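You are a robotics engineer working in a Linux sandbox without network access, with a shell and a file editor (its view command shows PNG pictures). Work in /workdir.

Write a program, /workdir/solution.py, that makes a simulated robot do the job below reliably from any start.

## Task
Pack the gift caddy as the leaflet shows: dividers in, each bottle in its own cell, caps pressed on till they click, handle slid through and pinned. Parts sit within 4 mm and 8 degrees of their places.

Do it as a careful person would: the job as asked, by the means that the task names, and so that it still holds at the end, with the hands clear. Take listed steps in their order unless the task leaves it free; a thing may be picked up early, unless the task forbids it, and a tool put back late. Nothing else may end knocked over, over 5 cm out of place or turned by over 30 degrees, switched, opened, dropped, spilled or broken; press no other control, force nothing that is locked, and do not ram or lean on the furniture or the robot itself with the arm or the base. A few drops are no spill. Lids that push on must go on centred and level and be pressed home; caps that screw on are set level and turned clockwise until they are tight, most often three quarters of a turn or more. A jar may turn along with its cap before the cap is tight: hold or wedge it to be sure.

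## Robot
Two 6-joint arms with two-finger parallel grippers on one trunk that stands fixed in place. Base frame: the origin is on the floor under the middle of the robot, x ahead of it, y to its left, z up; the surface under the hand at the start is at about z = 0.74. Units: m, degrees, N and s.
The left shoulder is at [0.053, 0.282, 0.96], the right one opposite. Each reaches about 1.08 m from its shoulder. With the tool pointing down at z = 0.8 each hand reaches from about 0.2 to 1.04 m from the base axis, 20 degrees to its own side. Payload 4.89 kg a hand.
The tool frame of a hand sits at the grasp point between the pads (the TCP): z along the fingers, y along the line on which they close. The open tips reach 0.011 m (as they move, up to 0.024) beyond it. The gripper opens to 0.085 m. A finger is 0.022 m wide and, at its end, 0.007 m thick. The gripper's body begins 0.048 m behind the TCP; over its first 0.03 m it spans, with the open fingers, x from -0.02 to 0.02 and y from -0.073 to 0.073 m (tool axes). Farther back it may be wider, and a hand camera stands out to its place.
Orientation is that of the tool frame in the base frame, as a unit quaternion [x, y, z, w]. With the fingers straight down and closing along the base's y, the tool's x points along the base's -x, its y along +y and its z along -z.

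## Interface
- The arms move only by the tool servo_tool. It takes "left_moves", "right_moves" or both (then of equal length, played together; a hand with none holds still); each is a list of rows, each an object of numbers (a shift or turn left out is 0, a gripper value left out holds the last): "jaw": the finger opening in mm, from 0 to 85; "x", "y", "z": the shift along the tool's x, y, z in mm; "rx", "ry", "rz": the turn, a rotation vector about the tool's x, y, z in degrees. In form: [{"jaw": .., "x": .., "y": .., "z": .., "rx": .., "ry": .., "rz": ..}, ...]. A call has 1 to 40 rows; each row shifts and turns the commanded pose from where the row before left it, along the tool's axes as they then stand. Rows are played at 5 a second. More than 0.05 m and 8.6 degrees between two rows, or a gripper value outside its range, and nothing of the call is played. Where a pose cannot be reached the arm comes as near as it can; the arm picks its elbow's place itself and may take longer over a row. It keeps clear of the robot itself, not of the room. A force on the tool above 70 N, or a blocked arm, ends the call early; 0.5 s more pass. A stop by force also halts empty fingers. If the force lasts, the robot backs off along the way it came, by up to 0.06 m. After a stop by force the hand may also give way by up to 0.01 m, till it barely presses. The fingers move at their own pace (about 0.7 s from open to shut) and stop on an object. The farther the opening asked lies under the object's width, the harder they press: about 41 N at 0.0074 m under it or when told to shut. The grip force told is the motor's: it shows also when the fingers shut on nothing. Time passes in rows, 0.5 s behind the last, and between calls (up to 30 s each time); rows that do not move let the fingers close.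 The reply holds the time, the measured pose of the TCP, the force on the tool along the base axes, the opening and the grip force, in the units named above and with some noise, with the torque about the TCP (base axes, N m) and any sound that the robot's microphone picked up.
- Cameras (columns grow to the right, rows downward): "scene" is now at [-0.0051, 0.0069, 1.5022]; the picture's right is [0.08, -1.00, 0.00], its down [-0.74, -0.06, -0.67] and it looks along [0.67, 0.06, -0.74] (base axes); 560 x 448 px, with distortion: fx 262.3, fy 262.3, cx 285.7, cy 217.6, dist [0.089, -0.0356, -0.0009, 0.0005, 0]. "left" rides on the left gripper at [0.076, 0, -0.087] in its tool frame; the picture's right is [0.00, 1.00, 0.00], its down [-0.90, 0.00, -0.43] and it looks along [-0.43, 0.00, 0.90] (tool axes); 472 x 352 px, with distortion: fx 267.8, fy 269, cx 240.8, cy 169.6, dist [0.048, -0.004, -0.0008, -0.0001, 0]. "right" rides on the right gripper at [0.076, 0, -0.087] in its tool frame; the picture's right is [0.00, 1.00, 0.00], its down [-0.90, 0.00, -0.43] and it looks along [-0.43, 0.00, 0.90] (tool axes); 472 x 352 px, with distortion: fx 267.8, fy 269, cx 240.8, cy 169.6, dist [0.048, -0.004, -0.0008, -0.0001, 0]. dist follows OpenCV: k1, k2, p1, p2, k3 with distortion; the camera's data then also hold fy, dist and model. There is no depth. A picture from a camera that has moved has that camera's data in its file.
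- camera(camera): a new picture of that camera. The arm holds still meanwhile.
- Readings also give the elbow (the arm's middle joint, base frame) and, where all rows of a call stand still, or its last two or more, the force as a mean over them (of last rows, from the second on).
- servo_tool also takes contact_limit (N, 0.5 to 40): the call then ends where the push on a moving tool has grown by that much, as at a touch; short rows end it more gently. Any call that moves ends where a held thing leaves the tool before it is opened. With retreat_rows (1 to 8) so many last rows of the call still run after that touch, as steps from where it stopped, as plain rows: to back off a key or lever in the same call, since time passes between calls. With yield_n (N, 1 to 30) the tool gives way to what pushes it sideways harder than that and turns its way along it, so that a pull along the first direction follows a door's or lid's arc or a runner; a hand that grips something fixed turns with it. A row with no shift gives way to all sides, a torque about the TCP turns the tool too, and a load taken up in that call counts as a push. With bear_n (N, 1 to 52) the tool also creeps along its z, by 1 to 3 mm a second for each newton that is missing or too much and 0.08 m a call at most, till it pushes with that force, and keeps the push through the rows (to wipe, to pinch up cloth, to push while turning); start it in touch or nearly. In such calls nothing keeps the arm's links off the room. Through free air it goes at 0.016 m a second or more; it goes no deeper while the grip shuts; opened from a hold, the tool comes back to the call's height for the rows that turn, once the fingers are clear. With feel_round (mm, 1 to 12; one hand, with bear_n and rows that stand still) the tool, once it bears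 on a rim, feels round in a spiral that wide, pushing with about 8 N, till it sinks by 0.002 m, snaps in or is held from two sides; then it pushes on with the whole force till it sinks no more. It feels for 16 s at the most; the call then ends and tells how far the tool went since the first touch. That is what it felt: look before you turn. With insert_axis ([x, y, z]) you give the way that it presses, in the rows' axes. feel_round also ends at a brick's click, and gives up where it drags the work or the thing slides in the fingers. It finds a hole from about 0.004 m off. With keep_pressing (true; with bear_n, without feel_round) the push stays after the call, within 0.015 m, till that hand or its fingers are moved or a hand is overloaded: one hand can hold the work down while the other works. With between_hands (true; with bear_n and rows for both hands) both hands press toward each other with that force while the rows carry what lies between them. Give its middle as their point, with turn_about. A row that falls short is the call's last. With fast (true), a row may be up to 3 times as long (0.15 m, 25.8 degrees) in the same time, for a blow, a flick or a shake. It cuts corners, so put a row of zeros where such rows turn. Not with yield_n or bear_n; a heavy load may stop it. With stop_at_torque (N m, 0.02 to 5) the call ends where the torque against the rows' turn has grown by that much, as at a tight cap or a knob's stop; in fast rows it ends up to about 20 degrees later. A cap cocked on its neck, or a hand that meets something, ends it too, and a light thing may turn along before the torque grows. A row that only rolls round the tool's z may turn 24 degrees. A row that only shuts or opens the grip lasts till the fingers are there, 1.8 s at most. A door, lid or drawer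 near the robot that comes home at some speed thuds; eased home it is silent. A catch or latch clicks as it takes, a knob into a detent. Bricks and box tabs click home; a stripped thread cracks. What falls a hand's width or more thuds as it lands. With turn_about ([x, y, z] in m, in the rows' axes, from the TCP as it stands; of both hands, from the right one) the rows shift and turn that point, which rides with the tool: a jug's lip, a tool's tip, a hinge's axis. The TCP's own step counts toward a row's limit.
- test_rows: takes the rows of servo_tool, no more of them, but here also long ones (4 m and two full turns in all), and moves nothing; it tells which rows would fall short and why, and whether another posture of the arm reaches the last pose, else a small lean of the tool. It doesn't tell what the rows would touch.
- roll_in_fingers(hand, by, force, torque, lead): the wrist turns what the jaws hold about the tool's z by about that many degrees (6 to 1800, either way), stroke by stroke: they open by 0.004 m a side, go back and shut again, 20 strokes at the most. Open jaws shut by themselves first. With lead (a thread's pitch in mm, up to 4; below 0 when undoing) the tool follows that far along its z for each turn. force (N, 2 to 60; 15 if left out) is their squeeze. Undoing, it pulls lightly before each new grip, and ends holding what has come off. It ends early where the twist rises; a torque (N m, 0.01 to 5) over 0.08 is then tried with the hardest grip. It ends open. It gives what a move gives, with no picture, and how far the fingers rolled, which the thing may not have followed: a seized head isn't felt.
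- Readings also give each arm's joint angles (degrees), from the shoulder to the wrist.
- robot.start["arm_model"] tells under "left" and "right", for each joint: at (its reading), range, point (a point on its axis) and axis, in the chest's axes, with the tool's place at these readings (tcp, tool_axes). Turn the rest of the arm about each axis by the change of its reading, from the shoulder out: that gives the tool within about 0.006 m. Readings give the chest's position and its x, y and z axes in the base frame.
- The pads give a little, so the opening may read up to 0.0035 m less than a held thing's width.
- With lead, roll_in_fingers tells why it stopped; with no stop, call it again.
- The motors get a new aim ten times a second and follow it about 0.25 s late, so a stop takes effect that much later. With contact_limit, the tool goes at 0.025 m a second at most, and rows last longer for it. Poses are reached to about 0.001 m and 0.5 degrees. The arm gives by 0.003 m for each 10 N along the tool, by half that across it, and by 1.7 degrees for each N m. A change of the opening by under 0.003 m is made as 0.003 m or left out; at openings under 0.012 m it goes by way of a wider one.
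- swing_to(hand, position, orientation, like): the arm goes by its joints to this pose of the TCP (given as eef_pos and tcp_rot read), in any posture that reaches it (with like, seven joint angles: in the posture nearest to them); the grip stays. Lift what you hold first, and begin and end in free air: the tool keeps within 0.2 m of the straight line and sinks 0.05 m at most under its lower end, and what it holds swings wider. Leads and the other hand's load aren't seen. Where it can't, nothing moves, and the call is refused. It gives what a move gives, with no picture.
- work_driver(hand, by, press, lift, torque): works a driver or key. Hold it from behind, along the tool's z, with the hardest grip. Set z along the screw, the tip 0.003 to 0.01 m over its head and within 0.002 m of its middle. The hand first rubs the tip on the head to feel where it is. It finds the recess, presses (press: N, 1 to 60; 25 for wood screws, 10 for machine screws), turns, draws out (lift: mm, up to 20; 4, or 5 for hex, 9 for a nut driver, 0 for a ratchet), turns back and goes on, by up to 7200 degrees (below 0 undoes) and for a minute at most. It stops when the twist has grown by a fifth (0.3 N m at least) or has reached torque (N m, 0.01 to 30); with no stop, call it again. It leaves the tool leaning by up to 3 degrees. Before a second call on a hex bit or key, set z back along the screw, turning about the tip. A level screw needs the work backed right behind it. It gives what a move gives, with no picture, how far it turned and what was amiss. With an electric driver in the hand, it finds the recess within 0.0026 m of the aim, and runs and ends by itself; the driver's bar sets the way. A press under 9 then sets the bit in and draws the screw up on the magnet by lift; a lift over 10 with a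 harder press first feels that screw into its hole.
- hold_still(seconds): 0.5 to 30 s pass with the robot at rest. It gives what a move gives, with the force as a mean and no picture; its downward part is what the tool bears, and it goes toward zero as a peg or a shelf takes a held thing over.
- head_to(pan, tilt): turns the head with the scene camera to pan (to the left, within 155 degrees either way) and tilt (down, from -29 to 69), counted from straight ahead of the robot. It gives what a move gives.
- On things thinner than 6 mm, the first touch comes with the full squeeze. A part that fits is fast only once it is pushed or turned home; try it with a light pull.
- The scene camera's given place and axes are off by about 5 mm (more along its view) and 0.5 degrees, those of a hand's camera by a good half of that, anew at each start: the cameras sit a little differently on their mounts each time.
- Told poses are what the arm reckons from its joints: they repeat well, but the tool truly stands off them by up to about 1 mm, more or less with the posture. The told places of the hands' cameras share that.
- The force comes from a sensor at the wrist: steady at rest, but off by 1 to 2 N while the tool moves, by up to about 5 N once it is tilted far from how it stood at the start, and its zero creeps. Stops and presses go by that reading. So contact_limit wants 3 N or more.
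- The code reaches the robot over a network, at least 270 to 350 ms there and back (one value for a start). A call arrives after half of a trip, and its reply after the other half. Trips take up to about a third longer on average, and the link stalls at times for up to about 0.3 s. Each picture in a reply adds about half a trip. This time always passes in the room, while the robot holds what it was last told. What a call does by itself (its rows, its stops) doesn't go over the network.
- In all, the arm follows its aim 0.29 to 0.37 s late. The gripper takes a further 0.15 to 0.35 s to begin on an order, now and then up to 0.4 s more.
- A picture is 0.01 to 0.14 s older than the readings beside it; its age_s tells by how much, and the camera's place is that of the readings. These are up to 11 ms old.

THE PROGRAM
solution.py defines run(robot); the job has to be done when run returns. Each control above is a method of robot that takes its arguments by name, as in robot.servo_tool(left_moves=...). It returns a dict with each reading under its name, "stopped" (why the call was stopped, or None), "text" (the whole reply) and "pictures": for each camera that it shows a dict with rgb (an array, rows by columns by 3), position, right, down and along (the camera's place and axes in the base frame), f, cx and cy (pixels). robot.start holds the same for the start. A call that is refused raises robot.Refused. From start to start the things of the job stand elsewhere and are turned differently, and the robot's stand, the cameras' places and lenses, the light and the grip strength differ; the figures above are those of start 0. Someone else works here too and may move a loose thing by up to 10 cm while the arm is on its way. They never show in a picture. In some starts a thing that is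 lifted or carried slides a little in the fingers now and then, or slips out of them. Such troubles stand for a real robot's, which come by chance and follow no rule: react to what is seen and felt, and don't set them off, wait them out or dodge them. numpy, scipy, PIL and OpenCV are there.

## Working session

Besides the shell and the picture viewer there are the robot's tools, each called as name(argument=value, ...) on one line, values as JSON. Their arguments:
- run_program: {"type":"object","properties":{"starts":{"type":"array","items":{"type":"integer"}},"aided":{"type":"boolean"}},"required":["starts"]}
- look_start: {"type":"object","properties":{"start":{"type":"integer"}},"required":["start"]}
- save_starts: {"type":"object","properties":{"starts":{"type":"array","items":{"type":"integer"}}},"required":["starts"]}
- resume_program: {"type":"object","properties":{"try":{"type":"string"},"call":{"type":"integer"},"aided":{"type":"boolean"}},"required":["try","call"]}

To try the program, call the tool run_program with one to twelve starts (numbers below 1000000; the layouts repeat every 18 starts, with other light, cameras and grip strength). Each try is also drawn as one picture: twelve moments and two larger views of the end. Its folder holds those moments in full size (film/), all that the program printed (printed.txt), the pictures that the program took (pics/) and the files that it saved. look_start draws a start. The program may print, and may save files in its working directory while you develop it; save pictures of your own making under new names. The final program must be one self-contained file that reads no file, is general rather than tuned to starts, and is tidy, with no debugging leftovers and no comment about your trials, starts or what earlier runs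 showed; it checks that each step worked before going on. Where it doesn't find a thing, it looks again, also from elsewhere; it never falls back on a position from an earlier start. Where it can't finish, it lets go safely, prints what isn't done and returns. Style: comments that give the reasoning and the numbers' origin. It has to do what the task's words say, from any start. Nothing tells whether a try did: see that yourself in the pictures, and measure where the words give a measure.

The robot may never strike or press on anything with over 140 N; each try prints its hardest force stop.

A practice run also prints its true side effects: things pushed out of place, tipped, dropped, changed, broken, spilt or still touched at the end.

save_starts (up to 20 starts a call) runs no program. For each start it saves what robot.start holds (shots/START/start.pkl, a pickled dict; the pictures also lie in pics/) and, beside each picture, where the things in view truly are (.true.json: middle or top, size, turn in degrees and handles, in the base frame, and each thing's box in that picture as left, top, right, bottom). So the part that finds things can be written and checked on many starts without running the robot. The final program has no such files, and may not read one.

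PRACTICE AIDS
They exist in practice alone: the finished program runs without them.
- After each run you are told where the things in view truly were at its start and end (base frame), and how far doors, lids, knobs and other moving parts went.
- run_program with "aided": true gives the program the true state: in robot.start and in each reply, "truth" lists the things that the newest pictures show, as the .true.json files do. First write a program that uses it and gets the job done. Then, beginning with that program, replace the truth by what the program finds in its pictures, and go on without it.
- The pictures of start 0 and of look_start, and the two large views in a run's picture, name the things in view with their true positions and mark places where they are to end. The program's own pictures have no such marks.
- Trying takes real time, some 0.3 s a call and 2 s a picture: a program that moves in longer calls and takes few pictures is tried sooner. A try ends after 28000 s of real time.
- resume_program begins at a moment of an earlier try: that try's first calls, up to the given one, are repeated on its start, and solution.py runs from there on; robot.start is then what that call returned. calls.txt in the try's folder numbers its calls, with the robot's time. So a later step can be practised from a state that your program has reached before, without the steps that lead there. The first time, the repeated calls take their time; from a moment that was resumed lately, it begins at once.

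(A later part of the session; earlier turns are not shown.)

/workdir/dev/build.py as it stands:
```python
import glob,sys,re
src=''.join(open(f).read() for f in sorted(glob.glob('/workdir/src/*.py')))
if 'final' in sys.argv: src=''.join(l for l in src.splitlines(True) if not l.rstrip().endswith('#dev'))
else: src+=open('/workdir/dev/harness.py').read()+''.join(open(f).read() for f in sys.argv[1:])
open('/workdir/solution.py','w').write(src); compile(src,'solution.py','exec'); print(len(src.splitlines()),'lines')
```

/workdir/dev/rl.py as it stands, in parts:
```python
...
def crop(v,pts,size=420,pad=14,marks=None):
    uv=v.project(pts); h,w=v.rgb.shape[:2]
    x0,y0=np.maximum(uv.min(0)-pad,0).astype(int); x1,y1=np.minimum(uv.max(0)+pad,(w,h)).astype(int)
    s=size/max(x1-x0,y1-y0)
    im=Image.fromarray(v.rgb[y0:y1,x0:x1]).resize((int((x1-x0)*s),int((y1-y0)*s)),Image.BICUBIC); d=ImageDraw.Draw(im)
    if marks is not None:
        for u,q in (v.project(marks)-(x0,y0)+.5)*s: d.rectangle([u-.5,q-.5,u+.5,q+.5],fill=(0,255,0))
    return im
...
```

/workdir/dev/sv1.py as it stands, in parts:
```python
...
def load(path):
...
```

```bash
cd /workdir; ls runs/034_start121 runs/034_start121/film; tail -130 runs/034_start121/calls.txt | head -30 | cut -c1-200; ls runs/034_start121/pics | tail -5; cat dev/resume.py; cat dev/pp.py; sed -n 1,28p dev/harness.py; sed -n 58,100p dev/harness.py
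```

```text
runs/034_start121:
calls.txt
film
film.png
pics
printed.txt
solution.py

runs/034_start121/film:
00_0s.png
01_25s.png
02_94s.png
03_119s.png
04_176s.png
05_221s.png
06_316s.png
07_394s.png
08_550s.png
09_678s.png
10_889s.png
11_974s.png
343 780.5 s servo_tool
344 782.6 s servo_tool
345 788.5 s servo_tool
346 788.8 s camera
347 791.3 s servo_tool
348 794.0 s servo_tool
349 798.7 s servo_tool
350 800.6 s servo_tool
351 802.4 s servo_tool
352 802.7 s camera
353 804.5 s servo_tool
354 806.0 s servo_tool
355 808.5 s servo_tool
356 810.0 s servo_tool
357 811.5 s servo_tool
358 813.0 s servo_tool
359 814.5 s servo_tool
360 816.0 s servo_tool
361 818.1 s servo_tool
362 825.2 s servo_tool
363 827.9 s servo_tool
364 828.2 s camera
365 828.7 s camera
366 831.6 s servo_tool
367 831.9 s camera
368 832.4 s camera
369 834.5 s servo_tool
370 834.8 s camera
371 835.3 s camera
372 837.4 s servo_tool
518_right.png
520_left.json
520_left.png
521_right.json
521_right.png
"""resume.py RUN STEP : build solution.py so that it goes on from that checkpoint"""
import sys,glob,pickle,base64,zlib,subprocess,re
run,step=sys.argv[1],int(sys.argv[2]); d=f'/workdir/runs/{run}'
f=glob.glob(f'{d}/state{step:02d}_call*.pkl')[0]; call=int(re.search(r'call(\d+)',f).group(1))
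opts=dict(a.split('=') for a in sys.argv[3:] if '=' in a); sys.argv=[a for a in sys.argv if '=' not in a]; call=int(opts.get('call',call))
log=pickle.load(open((glob.glob(d+'/readings.pkl')+glob.glob(d+'/log.pkl')+['/workdir/runs/010_start0/log.pkl'])[0],'rb')); base=log[0][1].get('base',0)
start={k:v for k,v in log[0][2].items() if k not in('pictures','truth')}
last={k:v for k,v in [r for n,kw,r in log[:call-base+1] if 'left_eef_pos' in r][-1].items() if k not in('pictures','truth')}
blob=base64.b64encode(zlib.compress(pickle.dumps((start,last,pickle.load(open(f,'rb')))))).decode()
open('/workdir/dev/_resume.py','w').write(f'''
import zlib
def _run(robot):
    start,last,state=pickle.loads(zlib.decompress(base64.b64decode("{blob}")))
    last=robot.robot.hold_still(seconds=0.5) if {not glob.glob(d+'/*[sg].pkl')} else last
    robot.start=dict(start,**{{k:v for k,v in last.items()}}); DEV['log'][0]=('start',dict(base={call}),robot.start); DEV['calls']={call}
    packer=Packer(robot); restore(packer,state)
    DEV['step']={step}-1
    for i in [{opts.get('lost','')}]: packer.scene.parts[i].put(None,None); packer.scene.parts[i].tried=True
    for step in packer.steps()[{step}:]:
        checkpoint(packer); packer.persist(step)
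''')
subprocess.run(['python3','/workdir/dev/build.py','/workdir/dev/_resume.py']+sys.argv[3:]); print('resume',run,'call',call)
"""pp.py RUN cols item.. : tile pictures by call number (from log.pkl), fN = fit N, FN = film N"""
import sys,pickle,glob; from PIL import Image,ImageDraw
d=sys.argv[1]; cols=int(sys.argv[2]); ims=[]
log=pickle.load(open(f'/workdir/runs/{d}/log.pkl','rb')); base=log[0][1].get('base',0)
for a in sys.argv[3:]:
    if a[0]=='F': im=Image.open(sorted(glob.glob(f'/workdir/runs/{d}/film/*'))[int(a[1:])]).convert('RGB')
    elif a[0]=='f': im=Image.open(f'/workdir/runs/{d}/fits/{int(a[1:]):03d}.png')
    else:
        n,*c=a.split(':'); k=int(n)-base
        while log[k][0]!='camera': k+=1
        im=Image.fromarray(list(log[k][2]['pictures'].values())[0]['rgb'])
        if c:
            x0,y0,x1,y1=map(int,c[0].split(',')); im=im.crop((x0,y0,x1,y1)); s=352/im.height; im=im.resize((int(im.width*s),352),Image.BICUBIC)
        ImageDraw.Draw(im).text((2,2),str(k+base),fill=(255,255,0))
    ims.append(im)
rows=[ims[i:i+cols] for i in range(0,len(ims),cols)]
W=Image.new('RGB',(max(sum(i.width+3 for i in r) for r in rows),sum(max(i.height for i in r)+3 for r in rows))); y=0
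for r in rows:
    x=0
    for i in r: W.paste(i,(x,y)); x+=i.width+3
    y+=max(i.height for i in r)+3
W.save('/workdir/pics/a.png')


# ======================= development harness =======================
import pickle, time, os, re, io, base64, traceback
from PIL import Image, ImageDraw
np.set_printoptions(suppress=True, linewidth=200, precision=1)
DEV = dict(calls=0, t=0.0, fits=0, truth=None, log=[])
def six(T): return np.r_[T[:3, 3], rotvec(T)]
def note(*a):
    if 'file' not in DEV: DEV['file'] = open('log.txt', 'w')
    print(f"[{DEV['calls']} {DEV['t']:.0f}s]", *a, flush=True, file=DEV['file'])
def checkpoint(packer):
    number = DEV['step'] = DEV.get('step', -1) + 1
    note('=== step', number)
    robots = [packer.robot] + [a.robot for a in packer.arms]
    packer.robot = packer.arms[0].robot = packer.arms[1].robot = None
    try: pickle.dump(dump(packer), open(f"state{number:02d}_call{DEV['calls']}.pkl", 'wb'))
    finally: packer.robot, packer.arms[0].robot, packer.arms[1].robot = robots
def dump(packer):
    S = packer.scene
    return dict(arms=[{k: v for k, v in vars(a).items() if k in ('told_mount', 'mount', 'gains')} for a in packer.arms],
                parts=[dict(local=p.local, seat=p.seat, done=p.done, tried=p.tried, holder=p.holder and S.parts.index(p.holder)) for p in S.parts], backdrop=S.backdrop, top=S.top)
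def restore(packer, d):
    S = packer.scene
    for a, v in zip(packer.arms, d['arms']): vars(a).update(v)
    for p, v in zip(S.parts, d['parts']): vars(p).update(v); p.holder = None if v['holder'] is None else S.parts[v['holder']]
    S.backdrop, S.top = d['backdrop'], d['top']
def sounds(text): return [l for l in text.split('\n') if not re.match(r'(t:|stopped in|(left|right)[_ ](eef|tcp|wrist|grip|joint|elbow|mean)|chest|head|truth|(left|right) joints)', l)]
_run = run
def run(robot):
    try: _run(Spy(robot))
    except Exception as e: note(traceback.format_exc()); print('EXC', repr(e)[:200], 'call', DEV['calls'])
    finally:
        if not DEV.get('replay'):
            pickle.dump(DEV['log'], open('log.pkl', 'wb'))
            pickle.dump([(n, kw, {k: v for k, v in r.items() if k != 'pictures'}) for n, kw, r in DEV['log']], open('readings.pkl', 'wb'))
def dev_look(packer):
    for c in ('left','right','scene'): packer.robot.camera(camera=c)
```

View /workdir/runs/034_start121/film.png

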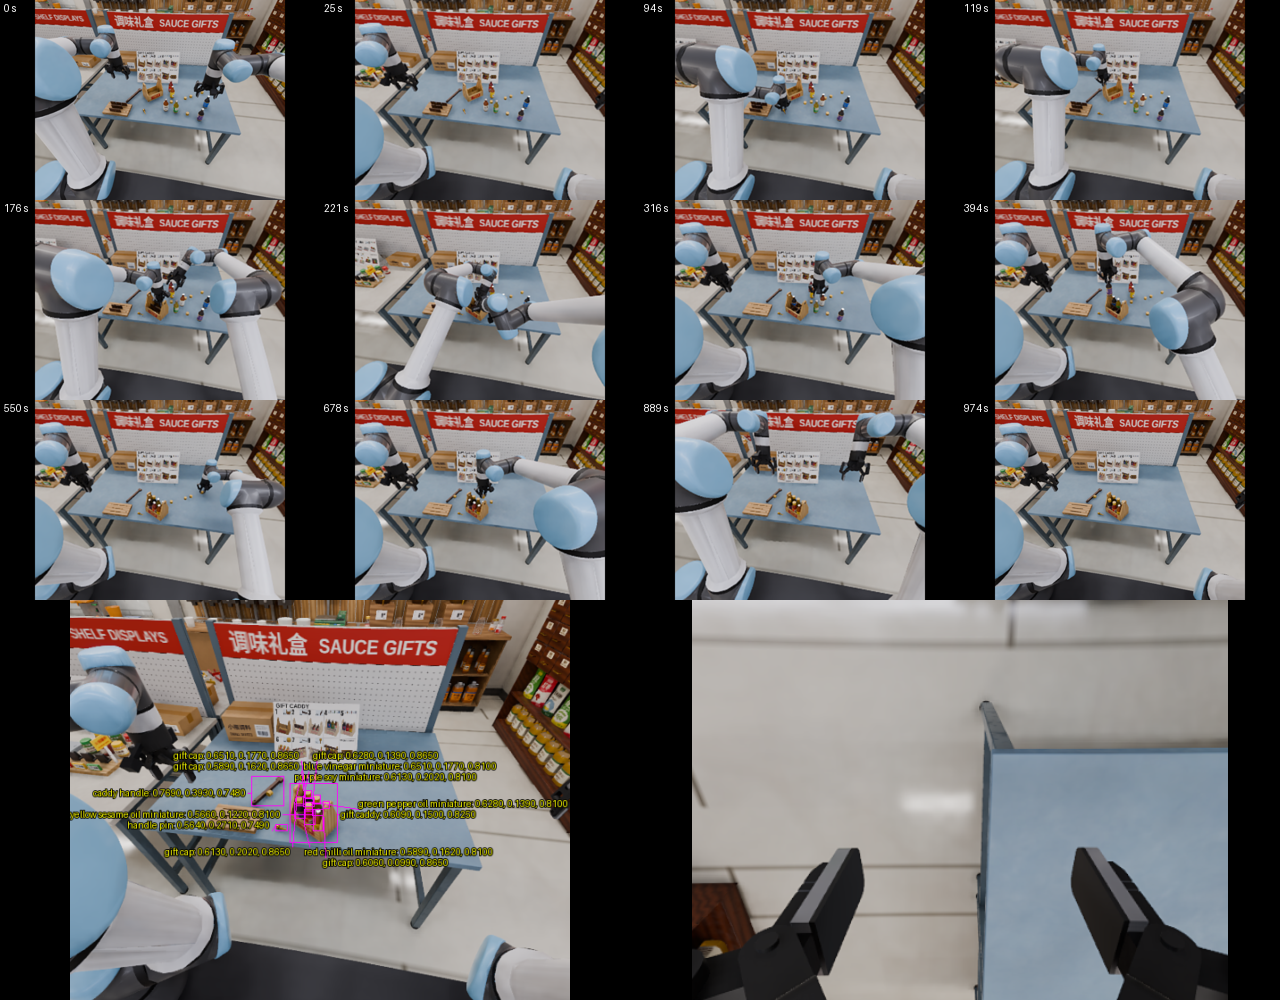

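```bash
cd /workdir && cat runs/034_start121/pics/520_left.json | head -40 | tr -d '\n ' | cut -c1-600; echo; ls runs/034_start121/pics/*.png | wc -l; ls runs/034_start121/pics/*.png | tail -16 | xargs -n1 basename | tr '\n' ' '; ls runs/034_start121/pics/*.png | head -20 | xargs -n1 basename | tr '\n' ' '
cat > dev/zoom.py <<'E'
"""zoom.py RUN x,y,z half cols name.. : crops round a base-frame point (mm) from runs/RUN/pics"""
import sys,json,numpy as np
from PIL import Image,ImageDraw
run=sys.argv[1]; P=np.array(list(map(float,sys.argv[2].split(','))))/1000; half=float(sys.argv[3])/1000; cols=int(sys.argv[4]); ims=[]
for n in sys.argv[5:]:
    j=json.load(open(f'/workdir/runs/{run}/pics/{n}.json')); d=P-j['position']; z=d@j['along']
    u=j['cx']+j['f']*(d@j['right'])/z; v=j['cy']+j['f']*(d@j['down'])/z; h=j['f']*half/z
    if not(0<u<472 and 0<v<352): continue
    im=Image.open(f'/workdir/runs/{run}/pics/{n}.png').convert('RGB').crop((int(u-h),int(v-h),int(u+h),int(v+h))).resize((300,300),Image.BICUBIC)
    ImageDraw.Draw(im).text((2,2),n,fill=(255,255,0)); ims.append(im)
W=Image.new('RGB',(303*min(cols,len(ims)),303*-(-len(ims)//cols)))
for k,i in enumerate(ims): W.paste(i,(303*(k%cols),303*(k//cols)))
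W.save('/workdir/pics/a.png')
E
python3 dev/zoom.py 034_start121 769,385,750 70 4 $(ls runs/034_start121/pics/*.png | tail -14 | xargs -n1 basename | sed 's/.png//')
```

```text
{"position":[0.5851,0.3962,1.1365],"right":[0.9402,0.3407,0.0003],"down":[0.239,-0.6602,0.712],"along":[0.2428,-0.6693,-0.7021],"f":267.8,"cx":240.8,"cy":169.6,"fy":269.0,"dist":[0.048,-0.004,-0.0008,-0.0001,0],"model":"radial","age_s":0.056}

171
498_left.png 499_right.png 502_left.png 503_right.png 505_left.png 506_right.png 508_left.png 509_right.png 511_left.png 512_right.png 514_left.png 515_right.png 517_left.png 518_right.png 520_left.png 521_right.png 000_left.png 000_right.png 000_scene.png 002_left.png 003_right.png 006_left.png 007_right.png 009_left.png 010_right.png 013_left.png 014_right.png 016_left.png 017_right.png 020_left.png 021_right.png 023_left.png 024_right.png 029_left.png 037_left.png 042_left.png 
```

View /workdir/pics/a.png

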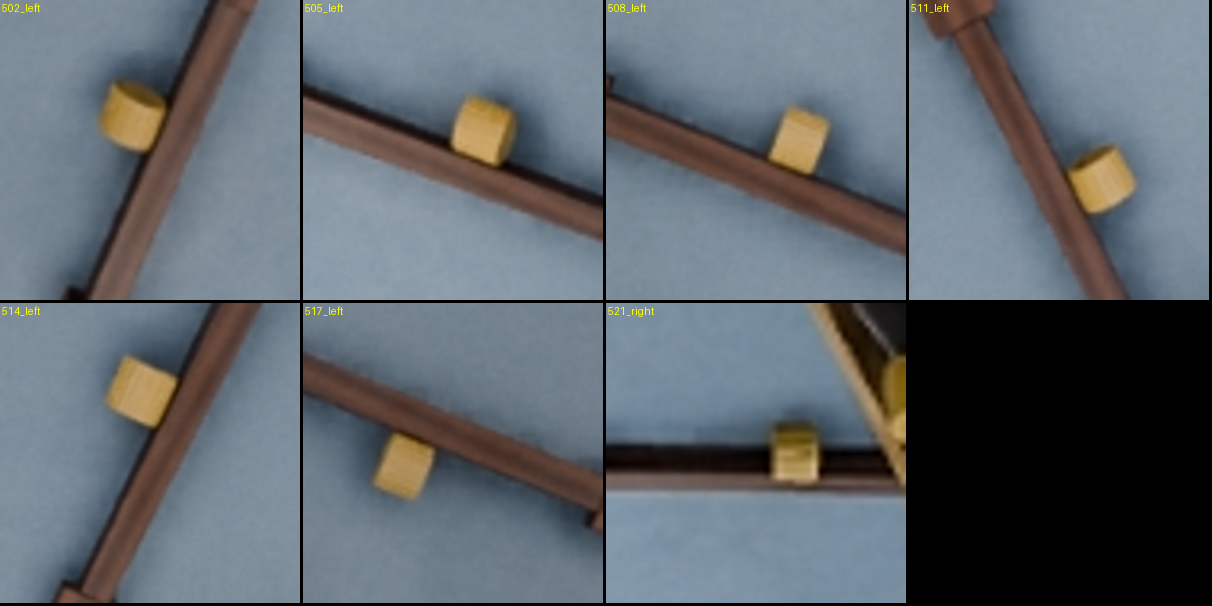

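```bash
cd /workdir && python3 - <<'E'
import json,glob,os,numpy as np
d='runs/034_start124'
calls=[l.split() for l in open(d+'/calls.txt')]
cams=[c for c in calls if c[-1]=='camera']
pics=[p for p in sorted(glob.glob(d+'/pics/*.json')) if not os.path.basename(p).startswith('000')]
print(len(cams),len(pics))
for c,p in zip(cams,pics):
    j=json.load(open(p))
    if int(c[0])>325 and int(c[0])<500: print(c[0],c[1],os.path.basename(p)[:-5],np.round(np.array(j['position'])*1000))
E
```

```text
307 307
328 776.0 373_left [1001.  333.  910.]
335 795.4 381_left [ 752.  459. 1031.]
336 796.0 382_right [420. 180. 985.]
339 800.8 385_left [735. 447. 995.]
340 801.5 386_right [420. 180. 985.]
347 819.9 393_left [ 702.  297. 1056.]
348 820.6 394_right [420. 180. 985.]
352 830.9 398_left [ 559.  329. 1209.]
353 831.4 399_right [ 559. -180. 1207.]
355 834.8 402_left [ 600.  253. 1188.]
356 835.4 403_right [ 600. -104. 1186.]
358 838.0 405_left [ 740.  297. 1202.]
359 838.5 406_right [ 741. -148. 1200.]
361 841.0 408_left [ 851.  305. 1203.]
362 841.5 409_right [ 851. -156. 1200.]
364 845.4 411_left [ 696.  299. 1170.]
365 845.9 412_right [ 696. -150. 1170.]
367 849.3 414_left [ 699.  372. 1199.]
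368 850.0 415_right [ 700. -222. 1198.]
370 852.5 417_left [ 585.  396. 1137.]
371 853.0 418_right [ 586. -246. 1135.]
374 868.7 421_left [ 490.  343. 1209.]
375 869.2 422_right [ 491. -194. 1207.]
377 872.6 424_left [ 504.  258. 1188.]
378 873.2 425_right [ 504. -110. 1187.]
380 875.8 427_left [ 659.  300. 1202.]
381 876.4 428_right [ 659. -149. 1201.]
383 878.8 431_left [ 772.  300. 1203.]
384 879.4 432_right [ 772. -149. 1200.]
386 883.1 434_left [ 631.  329. 1171.]
387 883.6 435_right [ 632. -179. 1169.]
389 887.1 437_left [ 644.  370. 1198.]
390 887.6 438_right [ 644. -219. 1197.]
392 890.3 440_left [ 549.  402. 1137.]
393 890.9 441_right [ 550. -251. 1135.]
396 906.9 444_left [ 530.  388. 1208.]
397 907.5 445_right [ 529. -239. 1207.]
399 911.0 447_left [ 590.  326. 1188.]
400 911.5 448_right [ 591. -177. 1186.]
402 914.1 450_left [ 718.  368. 1203.]
403 914.7 451_right [ 718. -219. 1200.]
405 917.4 453_left [ 826.  382. 1203.]
406 918.0 454_right [ 827. -232. 1200.]
408 922.0 456_left [ 669.  348. 1170.]
409 922.6 457_right [ 670. -198. 1169.]
411 925.9 460_left [ 659.  440. 1198.]
412 926.4 461_right [ 658. -291. 1197.]
414 929.0 463_left [ 530.  454. 1137.]
415 929.5 464_right [ 533. -302. 1136.]
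419 947.9 468_left [ 707.  292. 1020.]
420 948.6 469_right [424. 181. 986.]
424 959.1 473_left [ 557.  330. 1209.]
425 959.7 474_right [ 559. -179. 1207.]
427 963.0 476_left [ 601.  253. 1188.]
428 963.6 477_right [ 600. -106. 1187.]
430 966.4 479_left [ 740.  297. 1202.]
431 966.9 480_right [ 740. -147. 1199.]
433 969.5 482_left [ 850.  306. 1203.]
434 970.0 483_right [ 850. -156. 1201.]
436 973.8 485_left [ 696.  300. 1171.]
437 974.3 486_right [ 697. -151. 1170.]
439 977.6 489_left [ 699.  372. 1199.]
440 978.2 490_right [ 699. -222. 1197.]
442 981.0 492_left [ 585.  396. 1136.]
443 981.5 493_right [ 585. -244. 1136.]
446 995.4 496_left [ 490.  344. 1208.]
447 996.0 497_right [ 492. -194. 1206.]
449 999.4 499_left [ 504.  257. 1188.]
450 1000.0 500_right [ 505. -110. 1187.]
452 1002.5 502_left [ 658.  299. 1203.]
453 1003.0 503_right [ 658. -149. 1201.]
455 1005.6 505_left [ 772.  300. 1203.]
456 1006.2 506_right [ 770. -149. 1201.]
458 1009.9 508_left [ 630.  328. 1171.]
459 1010.4 509_right [ 632. -178. 1169.]
461 1013.7 511_left [ 644.  370. 1199.]
462 1014.2 512_right [ 644. -220. 1196.]
464 1016.7 514_left [ 550.  402. 1136.]
465 1017.2 515_right [ 550. -250. 1136.]
468 1029.4 519_left [ 530.  388. 1209.]
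469 1030.0 520_right [ 529. -238. 1208.]
471 1033.3 522_left [ 590.  326. 1189.]
472 1033.9 523_right [ 590. -177. 1187.]
474 1036.4 525_left [ 719.  368. 1203.]
475 1037.0 526_right [ 719. -219. 1200.]
477 1039.7 528_left [ 826.  382. 1203.]
478 1040.3 529_right [ 826. -231. 1200.]
480 1044.1 531_left [ 669.  347. 1171.]
481 1044.7 532_right [ 670. -199. 1169.]
483 1048.0 534_left [ 658.  441. 1199.]
484 1048.5 535_right [ 659. -290. 1198.]
486 1051.0 537_left [ 533.  454. 1137.]
487 1051.6 538_right [ 532. -302. 1134.]
491 1066.7 542_left [ 706.  293. 1018.]
492 1067.3 543_right [425. 181. 987.]
496 1078.0 547_left [ 558.  329. 1208.]
497 1078.5 548_right [ 560. -180. 1206.]
499 1081.8 550_left [ 601.  253. 1189.]
```

```bash
cd /workdir && sed -n 330,352p runs/034_start124/calls.txt | tr '\n' ';'; python3 - <<'E'
from PIL import Image,ImageDraw
ns='385_left 386_right 393_left 394_right 468_left 469_right'.split()
W=Image.new('RGB',(475*3,355*2))
for k,n in enumerate(ns):
    im=Image.open(f'runs/034_start124/pics/{n}.png').convert('RGB'); ImageDraw.Draw(im).text((2,2),n,fill=(255,255,0)); W.paste(im,(475*(k//2),355*(k%2)))
W.save('pics/a.png')
E
```

```text
330 780.4 s servo_tool;331 782.2 s servo_tool;332 784.5 s servo_tool;333 790.9 s servo_tool;334 795.1 s servo_tool;335 795.4 s camera;336 796.0 s camera;337 798.7 s servo_tool;338 800.5 s servo_tool;339 800.8 s camera;340 801.5 s camera;341 805.3 s servo_tool;342 811.7 s servo_tool;343 814.5 s servo_tool;344 816.0 s servo_tool;345 817.6 s servo_tool;346 819.5 s servo_tool;347 819.9 s camera;348 820.6 s camera;349 825.0 s servo_tool;350 827.9 s servo_tool;351 830.5 s servo_tool;352 830.9 s camera;
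```

View /workdir/pics/a.png

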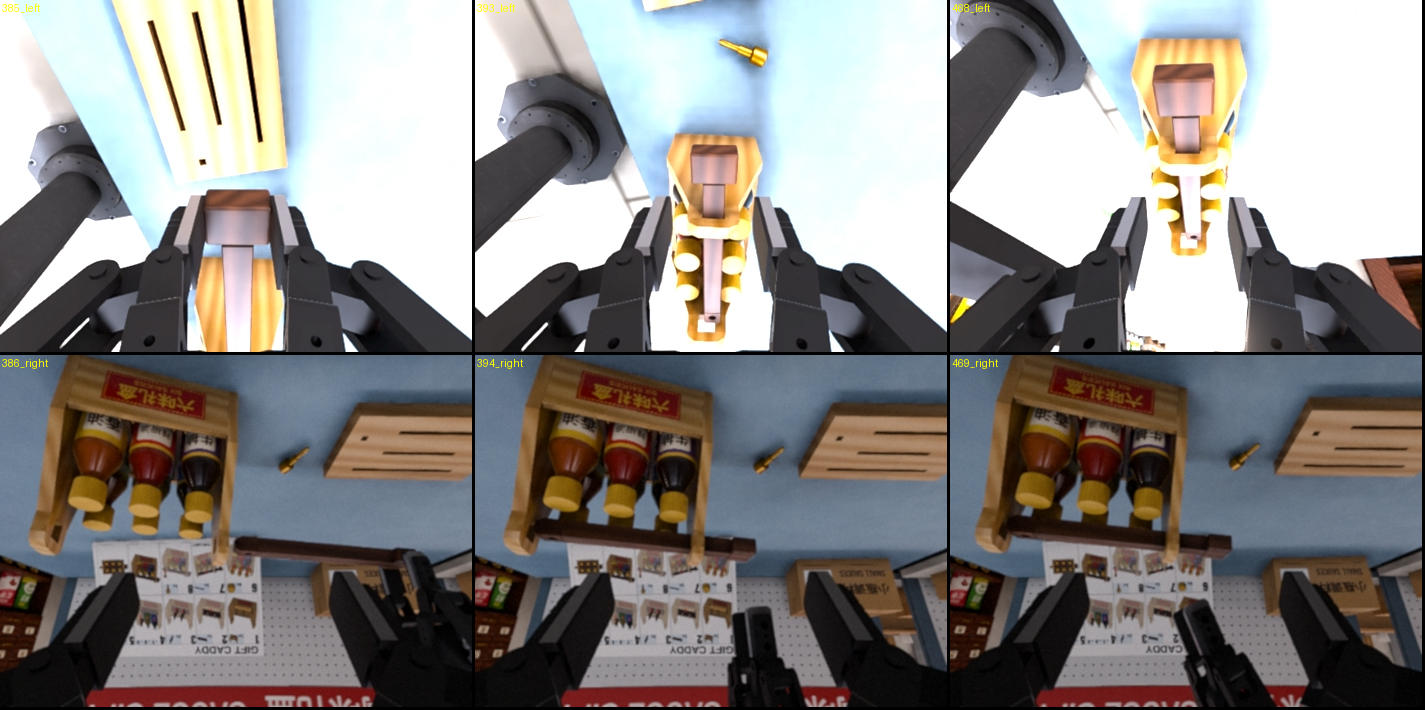

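```bash
cd /workdir && cat > solution.py <<'E'
def run(robot):
    print(robot.start['text'][:900])
    for c in ('left','right'):
        r=robot.camera(camera=c)
    for t in r['truth'] if isinstance(r['truth'],list) else [r['truth']]:
        if 'caddy' in str(t)[:60]: print(t)
    print(robot.hold_still(seconds=0.5)['text'][:400])
E
ls shots | head -30
```

```text
0
1
10
11
12
13
14
15
16
17
2
3
4
5
6
7
8
9
```

resume_program(try="034_start124", call=344, aided=true)

```text
start 124: the program ran to its end; ended at 819 s after 3 calls; force stops 0; side effects: caddy handle is still touched; picture: runs/035_start124/film.png
truly, at the start (base frame, m): gift caddy middle [0.812, 0.118, 0.825], turned -136.0 degrees; long divider middle [0.734, 0.406, 0.771], turned -93.0 degrees; short divider middle [0.699, 0.407, 0.771], turned -93.0 degrees; short divider middle [0.664, 0.409, 0.771], turned -93.0 degrees; purple soy miniature middle [0.718, -0.128, 0.802], turned -148.0 degrees; red chilli oil miniature middle [0.795, -0.303, 0.802], turned -50.0 degrees; yellow sesame oil miniature middle [0.83, -0.071, 0.802], turned 153.0 degrees; blue vinegar miniature middle [0.689, -0.267, 0.802], turned -165.0 degrees; green pepper oil miniature middle [0.852, -0.159, 0.802], turned -54.0 degrees; white rice wine miniature middle [0.641, -0.137, 0.802], turned -17.0 degrees; caddy handle middle [0.881, 0.461, 0.748], turned 133.0 degrees; handle pin middle [0.722, 0.257, 0.749], turned 59.0 degrees; gift cap middle [0.963, -0.108, 0.75], turned 71.0 degrees; gift cap middle [0.874, -0.351, 0.75], turned -47.0 degrees; gift cap middle [0.738, -0.025, 0.75], turned 174.0 degrees; gift cap middle [0.62, -0.214, 0.75], turned -40.0 degrees
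truly, at the end (base frame, m): gift caddy middle [0.654, 0.092, 0.825], turned -105.0 degrees; long divider middle [0.654, 0.092, 0.773], turned -105.0 degrees; short divider middle [0.659, 0.114, 0.773], turned 165.0 degrees; short divider middle [0.648, 0.069, 0.773], turned 165.0 degrees; purple soy miniature middle [0.644, 0.144, 0.81], turned -88.0 degrees; red chilli oil miniature middle [0.632, 0.098, 0.81], turned -110.0 degrees; yellow sesame oil miniature middle [0.621, 0.054, 0.81], turned -117.0 degrees; blue vinegar miniature middle [0.687, 0.129, 0.81], turned 105.0 degrees; green pepper oil miniature middle [0.675, 0.085, 0.81], turned -159.0 degrees; white rice wine miniature middle [0.664, 0.042, 0.81], turned -138.0 degrees; caddy handle middle [0.664, 0.122, 0.892], turned -102.0 degrees; handle pin middle [0.722, 0.257, 0.749], turned 59.0 degrees; gift cap middle [0.644, 0.144, 0.865], turned 101.0 degrees; gift cap middle [0.675, 0.085, 0.865], turned -107.0 degrees; gift cap middle [0.664, 0.042, 0.865], turned -36.0 degrees; gift cap middle [0.621, 0.054, 0.865], turned 65.0 degrees
t: 816.0
left_eef_pos: [0.684, 0.2122, 0.9146]
left_tcp_rot: [0.777, 0.628, -0.032, 0.023]
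left_wrist_force: [0.3, 0.6, -0.4]
left_wrist_torque: [0.01, 0.1, -0.07]
left_grip_width: 0.0319
left_gripper_force: 25.2
left_joint angles: [5.0, 27.3, 0.0, 90.2, 116.7, 85.6, -97.1]
left_elbow: [0.2531, 0.3961, 1.338]
right_eef_pos: [0.5333, 0.1797, 0.9677]
right_tcp_rot: [-0.001, 0.94, -0.002, 0.342]
right_wrist_force: [-0.7, 0.7, -0.7]
right_wrist_torque: [-0.07, -0.16, -0.05]
right_grip_width: 0.0852
right_gripper_force: 0.0
right_joint angles: [50.7, 34.7, 0.0, 86.5, 149.1, 120.0, 43.1]
right_elbow: [0.208, -0.228, 1.3088]
left joints allow a turn about the tool's z of: [70.0, -270.0]
chest position: [0.0001, 0.0, 0.9601]
chest axes: [[1.0, 0.0, 0.0], [0.0, 1.0, 0.0], [0.0, 0.0, 1.0]]
head pan, tilt: [2.6, 46.3]
stopped in row 3 (left hand): the force on the tool changed by as much as was ask
{'name': 'gift caddy', 'centre': [0.654, 0.092, 0.825], 'size': [0.156, 0.101, 0.17], 'yaw': -105.0, 'tilt': 0, 'foot_top_z': [0.74, 0.91]}
{'name': 'caddy handle', 'centre': [0.664, 0.122, 0.892], 'size': [0.2, 0.032, 0.016], 'yaw': -102.0, 'tilt': 1, 'foot_top_z': [0.882, 0.901]}
t: 818.6
left_eef_pos: [0.6839, 0.2122, 0.9146]
left_tcp_rot: [0.777, 0.628, -0.032, 0.023]
left_wrist_force: [0.5, 0.8, -0.7]
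left_mean force: [0.54, 0.61, -0.77]
left_wrist_torque: [-0.07, 0.1, -0.03]
left_grip_width: 0.0319
left_gripper_force: 24.9
left_joint angles: [5.0, 27.3, 0.0, 90.2, 116.7, 85.6, -97.1]
left_elbow: [0.2531, 0.3961, 1.338]
right_eef_pos: [0.5333, 0.1797, 0.9678]
right_tcp_
```

save_starts(starts=[121,124])

```text
shots/121: start.pkl, pics/000_scene.true.json, pics/000_right.true.json, pics/000_left.true.json
shots/124: start.pkl, pics/000_scene.true.json, pics/000_right.true.json, pics/000_left.true.json
```

```bash
cd /workdir && cp final_034.py solution.py; cat dev/rl.py; for d in runs/033_start* runs/032_start*; do echo -n "$(basename $d) "; awk '/=== step 18/{f=1} /=== step 19/{f=0} f' $d/log.txt | grep " caddy " | head -4 | sed -E 's/.*caddy ([0-9.\/]+) moved \[([^]]*)\].*/\1 \2/' | awk '{printf "%s (%s %s %s yaw %s) | ", $1,$2,$3,$4,$7}'; echo; done
```

```text
"""load a run: views with calibrated mounts"""
import sys,glob,pickle,os
sys.path.insert(0,'/workdir/dev')
from lib import *
import _all
_all.note=lambda *a:None
_all.show=lambda *a:None
def load_run(name):
    d=f'/workdir/runs/{name}'
    log=pickle.load(open(d+'/log.pkl','rb'))
    states=sorted(glob.glob(d+'/state*.pkl'))
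    st=[s for s in (pickle.load(open(f,'rb')) for f in states) if s['arms'][0].get('mount') is not None][0]
    views={}; last=log[0][2]
    for i,(n,kw,r) in enumerate(log):
        if n=='camera':
            h=kw['camera']
            if h=='scene': continue
            a=st['arms'][h=='right']; p=r['pictures'][h]
            tool=told_pose(p)@inverse(a['told_mount'])
            v=View(p,tool@a['mount'],a['gains'],[(finger_shape(min(max(round(last[h+'_grip_width']*1000),0),85)),tool)]); v.tool=tool; v.hand=h
            views[i]=v
        elif 'left_eef_pos' in r: last=r
    return log,views,st
def crop(v,pts,size=420,pad=14,marks=None):
    uv=v.project(pts); h,w=v.rgb.shape[:2]
    x0,y0=np.maximum(uv.min(0)-pad,0).astype(int); x1,y1=np.minimum(uv.max(0)+pad,(w,h)).astype(int)
    s=size/max(x1-x0,y1-y0)
    im=Image.fromarray(v.rgb[y0:y1,x0:x1]).resize((int((x1-x0)*s),int((y1-y0)*s)),Image.BICUBIC); d=ImageDraw.Draw(im)
    if marks is not None:
        for u,q in (v.project(marks)-(x0,y0)+.5)*s: d.rectangle([u-.5,q-.5,u+.5,q+.5],fill=(0,255,0))
    return im
def overlay(v,shape,pose,size=420,pad=14):
    o=Outline(shape,pose,v,[],5.0,[np.eye(4)])
    return crop(v,place(pose,shape.corners),size,pad,place(pose,o.points))
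033_start103 0.80/98 (5.4 0.4 1.1 yaw 0.2) | 0.95/421 (-4.8 1.3 -1.3 yaw -0.2) | 0.88/35 (0.2 0.6 0.1 yaw -1.4) | 0.95/421 (-4.8 1.3 -1.4 yaw -0.2) | 
033_start104 0.93/199 (1.7 0.2 0.8 yaw 0.) | 0.96/405 (-1.1 -0.5 -1. yaw 0.) | 0.92/138 (0.2 0.2 -0. yaw 0.1) | 0.95/406 (-1.3 -0.7 -1. yaw -0.) | 
033_start105 0.89/184 (1.2 0.9 0.6 yaw 0.1) | 0.97/545 (-1. -0. 0. yaw -0.1) | 0.88/137 (0.5 0.4 0.2 yaw -0.3) | 0.97/530 (-1.4 -0.3 -0.2 yaw 0.1) | 
033_start106 0.89/110 (4.7 -0.2 0.9 yaw 0.2) | 0.95/452 (-5.2 0.4 -1.1 yaw -0.1) | 0.96/44 (-2.5 0.4 -0.5 yaw -0.4) | 0.94/444 (-5.1 0.4 -1.1 yaw -0.1) | 
033_start107 0.93/121 (2.7 0.9 -0.7 yaw -0.1) | 0.95/470 (-1.9 0.4 1.3 yaw 0.1) | 0.92/47 (-0.7 -0. -0.1 yaw 0.7) | 0.95/469 (-1.8 0.4 1.4 yaw 0.1) | 
033_start108 0.89/117 (1.7 0.7 1.1 yaw 0.1) | 0.97/357 (-0.8 -1.5 -0.7 yaw 0.1) | 0.89/34 (0.1 0.3 0.1 yaw -0.) | 0.96/354 (-0.8 -1.5 -0.7 yaw 0.1) | 
033_start110 0.94/178 (1.2 -0.4 0.5 yaw 0.2) | 0.95/450 (-0.8 0.9 -0.3 yaw -0.1) | 0.90/133 (0.7 -0.1 0.4 yaw 0.) | 0.95/450 (-1.5 1. -0.8 yaw -0.1) | 
033_start111 0.94/207 (0.6 -0.6 -0.2 yaw -0.) | 0.88/417 (0.1 1.3 0.2 yaw 0.) | 0.90/159 (0.4 0.1 0.2 yaw -0.) | 0.89/416 (-0.3 1.2 0. yaw -0.) | 
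033_start113 0.95/210 (0.3 0.7 0.7 yaw 0.) | 0.86/408 (-0.1 -0.9 -0.1 yaw -0.1) | 0.95/145 (-0.1 0.5 0. yaw 0.2) | 0.86/408 (-0. -1.3 -0.1 yaw -0.4) | 
033_start115 0.95/132 (-1.1 1.5 -0.3 yaw 0.1) | 0.93/452 (1.6 -0. 1. yaw -0.1) | 0.86/73 (0.2 -0.1 0.1 yaw -0.1) | 0.95/459 (1.4 0.1 0.9 yaw 0.) | 
033_start116 0.90/119 (2.9 -0.7 1.1 yaw -0.) | 0.97/453 (-2.1 1.1 -0.7 yaw 0.) | 0.91/30 (-0.4 -0. -0.2 yaw 0.2) | 0.97/452 (-2.1 0.9 -0.7 yaw 0.1) | 
033_start117 0.92/1617 (-0.3 -0. -0. yaw 0.) | 0.93/1623 (0. 0.2 0. yaw 0.) | 0.91/172 (1.4 -1.3 -0.9 yaw -0.3) | 0.94/509 (-0. 2.3 0.8 yaw 0.1) | 
032_start100 0.86/102 (4.1 0.4 1.1 yaw 0.1) | 0.95/449 (-2.6 0. -1.1 yaw 0.) | 0.89/33 (-0.1 0.1 -0.1 yaw -1.) | 0.95/450 (-2.6 0.1 -1.1 yaw 0.) | 
032_start101 0.94/187 (-0.5 0.3 0.6 yaw 0.1) | 0.97/465 (0.7 0.4 -0.9 yaw 0.1) | 0.96/148 (0.4 0. -0.1 yaw 0.1) | 0.96/461 (0.3 0.4 -0.8 yaw 0.) | 
032_start102 0.95/189 (1.1 0.1 -0.6 yaw -0.1) | 0.90/392 (-1.1 -0.2 0.3 yaw 0.3) | 0.92/134 (0.3 0.7 0.4 yaw 0.) | 0.90/393 (-1.4 -0.7 -0. yaw 0.2) | 
032_start109 0.96/101 (1.2 -0.1 -0.3 yaw -0.2) | 0.94/436 (-1.7 1.2 -0.7 yaw 0.3) | 1.00/67 (-1. 0.2 -0.1 yaw 0.1) | 0.93/431 (-1.7 1.1 -0.7 yaw 0.4) | 
032_start92 0.92/129 (2.1 -0.3 0.4 yaw -0.1) | 0.95/481 (-1.7 0.6 -0.4 yaw 0.2) | 0.90/123 (-1.4 0. 0.4 yaw -0.) | 0.94/477 (-0.3 0.6 -0.8 yaw 0.2) | 
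032_start93 0.96/201 (0.1 -0.2 -1.5 yaw -0.1) | 0.93/508 (1. 1.3 1.4 yaw 0.) | 0.97/148 (0.7 -0.2 0. yaw -0.) | 0.94/502 (0.5 1.6 1.3 yaw 0.1) | 
032_start94 0.92/169 (-0.3 0.3 -0.5 yaw 0.) | 0.96/533 (1. 0.7 0.6 yaw -0.) | 0.92/164 (-0.1 -0.3 0.2 yaw 0.) | 0.96/523 (1.1 1.1 0.4 yaw -0.1) | 
032_start95 0.95/190 (2.3 -0.8 1.2 yaw -0.) | 0.93/437 (-1. 0.4 -0.9 yaw -0.) | 0.97/142 (0.8 0.2 0.2 yaw 0.) | 0.92/434 (-1.8 0.1 -1.2 yaw -0.1) | 
032_start96 0.95/193 (0.2 0.4 -0.8 yaw -0.1) | 0.94/504 (-0.1 1.2 1.1 yaw 0.1) | 0.88/136 (0.6 -0.4 0.3 yaw -0.1) | 0.94/486 (-0.7 1.6 0.8 yaw 0.2) | 
032_start97 0.93/167 (-0.5 -0.5 -0.4 yaw 0.2) | 0.96/495 (1.3 0.5 1.4 yaw -0.2) | 0.91/156 (-0.1 0.3 0.3 yaw -0.1) | 0.95/480 (1.4 0.2 1.1 yaw -0.) | 
032_start98 0.86/125 (-2.6 -0. 0.6 yaw 0.5) | 0.91/425 (2.4 1.4 -1. yaw -0.5) | 0.88/28 (1.5 -0.5 0.3 yaw -0.1) | 0.95/441 (2.3 1.3 -0.8 yaw -0.5) | 
032_start99 0.88/179 (-0.5 0.2 0.4 yaw -0.) | 0.96/515 (1.3 0.5 -0.4 yaw -0.2) | 0.96/154 (0.3 -0.2 -0.4 yaw -0.) | 0.94/498 (0.8 0.7 0.1 yaw -0.2) | 
```

```bash
cd /workdir && python3 - <<'E'
import re,glob,numpy as np,collections
np.set_printoptions(precision=2,suppress=True,linewidth=200)
G=collections.defaultdict(list)
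for d in sorted(glob.glob('runs/03[23]_start*')+glob.glob('runs/027_start*')):
    step=-1;k=0;prev=None
    for l in open(d+'/log.txt'):
        m=re.search(r'=== step (\d+)',l)
        if m: step=int(m[1]);k=0
        if 'TROUBLE' in l: k=100
        m=re.search(r'caddy ([\d.]+)/(\d+) moved \[([^\]]*)\]',l)
        if m and k<6 and step not in(0,1,5):
            name={2:'long',3:'short',4:'short',18:'handle',19:'pin'}.get(step,'bottle' if step<12 else 'cap')
            G[name,k].append([float(m[1]),int(m[2])]+list(map(float,m[3].split()))); k+=1
for key in sorted(G):
    a=np.array(G[key])
    if len(a)>8: print(key,len(a),'share min %.2f'%a[:,0].min(),'count',np.percentile(a[:,1],[0,50]).astype(int),'p90',np.percentile(abs(a[:,2:]),90,axis=0),'max',abs(a[:,2:]).max(0))
E
cat dev/lib.py | head -30
```

```text
('bottle', 0) 198 share min 0.84 count [184 326] p90 [1.1 0.8 1.3 0.2 0.2 0.2] max [2.4 2.  2.4 0.4 0.4 0.4]
('bottle', 1) 198 share min 0.86 count [ 87 284] p90 [0.5 0.5 0.8 0.2 0.2 0.1] max [0.9 0.9 1.3 0.4 0.3 0.2]
('bottle', 2) 198 share min 0.87 count [121 339] p90 [0.4 0.3 0.5 0.1 0.1 0.1] max [0.5 0.6 1.4 0.2 0.3 0.2]
('cap', 0) 191 share min 0.88 count [ 89 263] p90 [1.2 0.8 1.2 0.2 0.3 0.2] max [1.9 2.  2.5 0.3 0.4 0.4]
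('cap', 1) 190 share min 0.84 count [139 292] p90 [0.5  0.31 1.   0.2  0.2  0.1 ] max [0.9 0.7 1.7 0.3 0.3 0.3]
('handle', 0) 31 share min 0.80 count [ 87 169] p90 [4.  0.9 1.1 0.2 0.2 0.2] max [5.4 1.5 1.6 0.3 0.3 0.5]
('handle', 1) 31 share min 0.86 count [357 450] p90 [3.3 1.3 1.3 0.2 0.3 0.3] max [5.2 2.2 1.9 0.3 0.3 0.5]
('handle', 2) 31 share min 0.78 count [ 24 133] p90 [1.5 0.5 0.4 0.2 0.2 0.5] max [2.5 0.7 0.6 0.2 0.3 1.4]
('handle', 3) 31 share min 0.86 count [354 444] p90 [3.3 1.5 1.4 0.2 0.3 0.4] max [5.1 2.3 1.4 0.3 0.4 0.5]
('handle', 4) 31 share min 0.90 count [352 368] p90 [3.1 0.6 1.1 0.2 0.3 0.3] max [4.8 1.  1.3 0.3 0.4 0.5]
('handle', 5) 31 share min 0.88 count [291 389] p90 [1.3 1.6 1.3 0.2 0.2 0.2] max [2.2 2.3 1.8 0.3 0.3 0.2]
('long', 0) 33 share min 0.03 count [  7 251] p90 [0.8  0.78 0.8  0.2  0.18 0.2 ] max [1.1 5.7 1.1 0.3 0.2 0.3]
('long', 1) 32 share min 0.88 count [471 569] p90 [1.19 1.09 1.   0.2  0.2  0.2 ] max [1.3 2.1 1.8 0.2 0.4 0.4]
('long', 2) 32 share min 0.18 count [ 36 187] p90 [0.9  0.69 0.4  0.1  0.2  0.69] max [2.2 2.2 1.  0.2 0.5 1.9]
('long', 3) 30 share min 0.91 count [300 450] p90 [1.32 1.42 1.11 0.3  0.2  0.3 ] max [1.6 1.8 1.6 0.4 0.3 0.4]
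('long', 4) 30 share min 0.87 count [233 261] p90 [0.5 0.4 0.6 0.1 0.1 0.1] max [0.7 1.  0.9 0.1 0.1 0.3]
('long', 5) 30 share min 0.89 count [423 551] p90 [1.2  1.41 1.01 0.3  0.2  0.3 ] max [1.5 1.9 1.4 0.4 0.2 0.4]
('pin', 0) 27 share min 0.91 count [ 59 198] p90 [2.3  1.1  1.3  0.14 0.2  0.2 ] max [3.1 1.7 1.7 0.2 0.2 0.3]
('pin', 1) 27 share min 0.76 count [261 416] p90 [1.54 1.4  1.34 0.2  0.2  0.3 ] max [2.5 2.  2.3 0.2 0.3 0.3]
('pin', 2) 27 share min 0.78 count [ 76 131] p90 [1.04 0.54 0.3  0.1  0.1  0.2 ] max [3.2 0.9 0.4 0.1 0.7 1.1]
('pin', 3) 27 share min 0.78 count [251 399] p90 [2.08 1.42 1.24 0.2  0.3  0.4 ] max [3.4 2.  2.2 0.4 0.7 1.2]
('pin', 4) 27 share min 0.89 count [ 43 206] p90 [1.   0.54 0.8  0.1  0.24 0.2 ] max [1.2 1.7 1.8 0.1 0.3 0.5]
('pin', 5) 27 share min 0.76 count [250 392] p90 [2.04 1.64 1.04 0.24 0.2  0.24] max [3.3 2.  2.4 0.3 0.7 1.2]
('short', 0) 69 share min 0.93 count [402 450] p90 [0.7  0.7  0.9  0.2  0.12 0.1 ] max [1.1 1.  1.1 0.3 0.6 0.1]
('short', 1) 69 share min 0.86 count [270 576] p90 [1.1  1.02 1.62 0.2  0.2  0.2 ] max [2.2 1.9 2.4 0.3 0.7 0.4]
('short', 2) 68 share min 0.85 count [249 272] p90 [0.63 0.4  0.9  0.1  0.3  0.2 ] max [2.5 1.3 2.1 0.3 0.9 0.3]
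('short', 3) 67 share min 0.86 count [381 531] p90 [1.1 1.  1.3 0.3 0.3 0.3] max [1.7 1.3 1.8 0.4 0.4 0.4]
('short', 4) 67 share min 0.93 count [288 312] p90 [0.7 1.4 0.5 0.2 0.1 0.4] max [1.7 3.4 1.4 0.2 0.2 1.8]
('short', 5) 67 share min 0.87 count [412 563] p90 [1.   0.9  1.04 0.2  0.2  0.2 ] max [1.4 1.5 1.7 0.3 0.3 0.5]
import glob,pickle,sys,time
src=''.join(open(f).read() for f in sorted(glob.glob('/workdir/src/*.py')))
open('/workdir/dev/_all.py','w').write(src)
sys.path.insert(0,'/workdir/dev')
from _all import *
from PIL import Image, ImageDraw
np.set_printoptions(suppress=True,linewidth=200,precision=2)
def tcp_of(r,h):
    T=shift(*np.multiply(r[h+'_eef_pos'],1000)); T[:3,:3]=Rotation.from_quat(r[h+'_tcp_rot']).as_matrix(); return T
def six(T): return np.r_[T[:3,3],rotvec(T)]
def tile(ims,out,cols):
    ims=[Image.fromarray(i) if isinstance(i,np.ndarray) else i for i in ims]
    rows=[ims[i:i+cols] for i in range(0,len(ims),cols)]
    W=Image.new('RGB',(max(sum(i.width+3 for i in r) for r in rows),sum(max(i.height for i in r)+3 for r in rows)))
    y=0
    for r in rows:
        x=0
        for i in r: W.paste(i,(x,y)); x+=i.width+3
        y+=max(i.height for i in r)+3
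    W.save(out)
def draw_fit(f,s=3,pad=14,size=None,vi=0):
    o=f.outlines[vi]; n0=sum(len(q.points) for q in f.outlines[:vi]); hits=f.hits[n0:n0+len(o.points)]
    uv=o.view.project(place(f.pose,o.points)); h,w=o.view.rgb.shape[:2]
    x0,y0=np.maximum(uv.min(0)-pad,0).astype(int); x1,y1=np.minimum(uv.max(0)+pad,(w,h)).astype(int)
    if size: s=min(size[0]/(x1-x0),size[1]/(y1-y0))
    im=Image.fromarray(o.view.rgb[y0:y1,x0:x1]).resize((int((x1-x0)*s),int((y1-y0)*s)),Image.BICUBIC); d=ImageDraw.Draw(im)
    for (u,v),k in zip((uv-(x0,y0)+.5)*s,hits): d.rectangle([u-.7,v-.7,u+.7,v+.7],fill=(0,255,0) if k else (255,0,0))
    d.text((2,2),f'{f.share:.2f} {f.count}',fill=(255,255,0))
    return im
```

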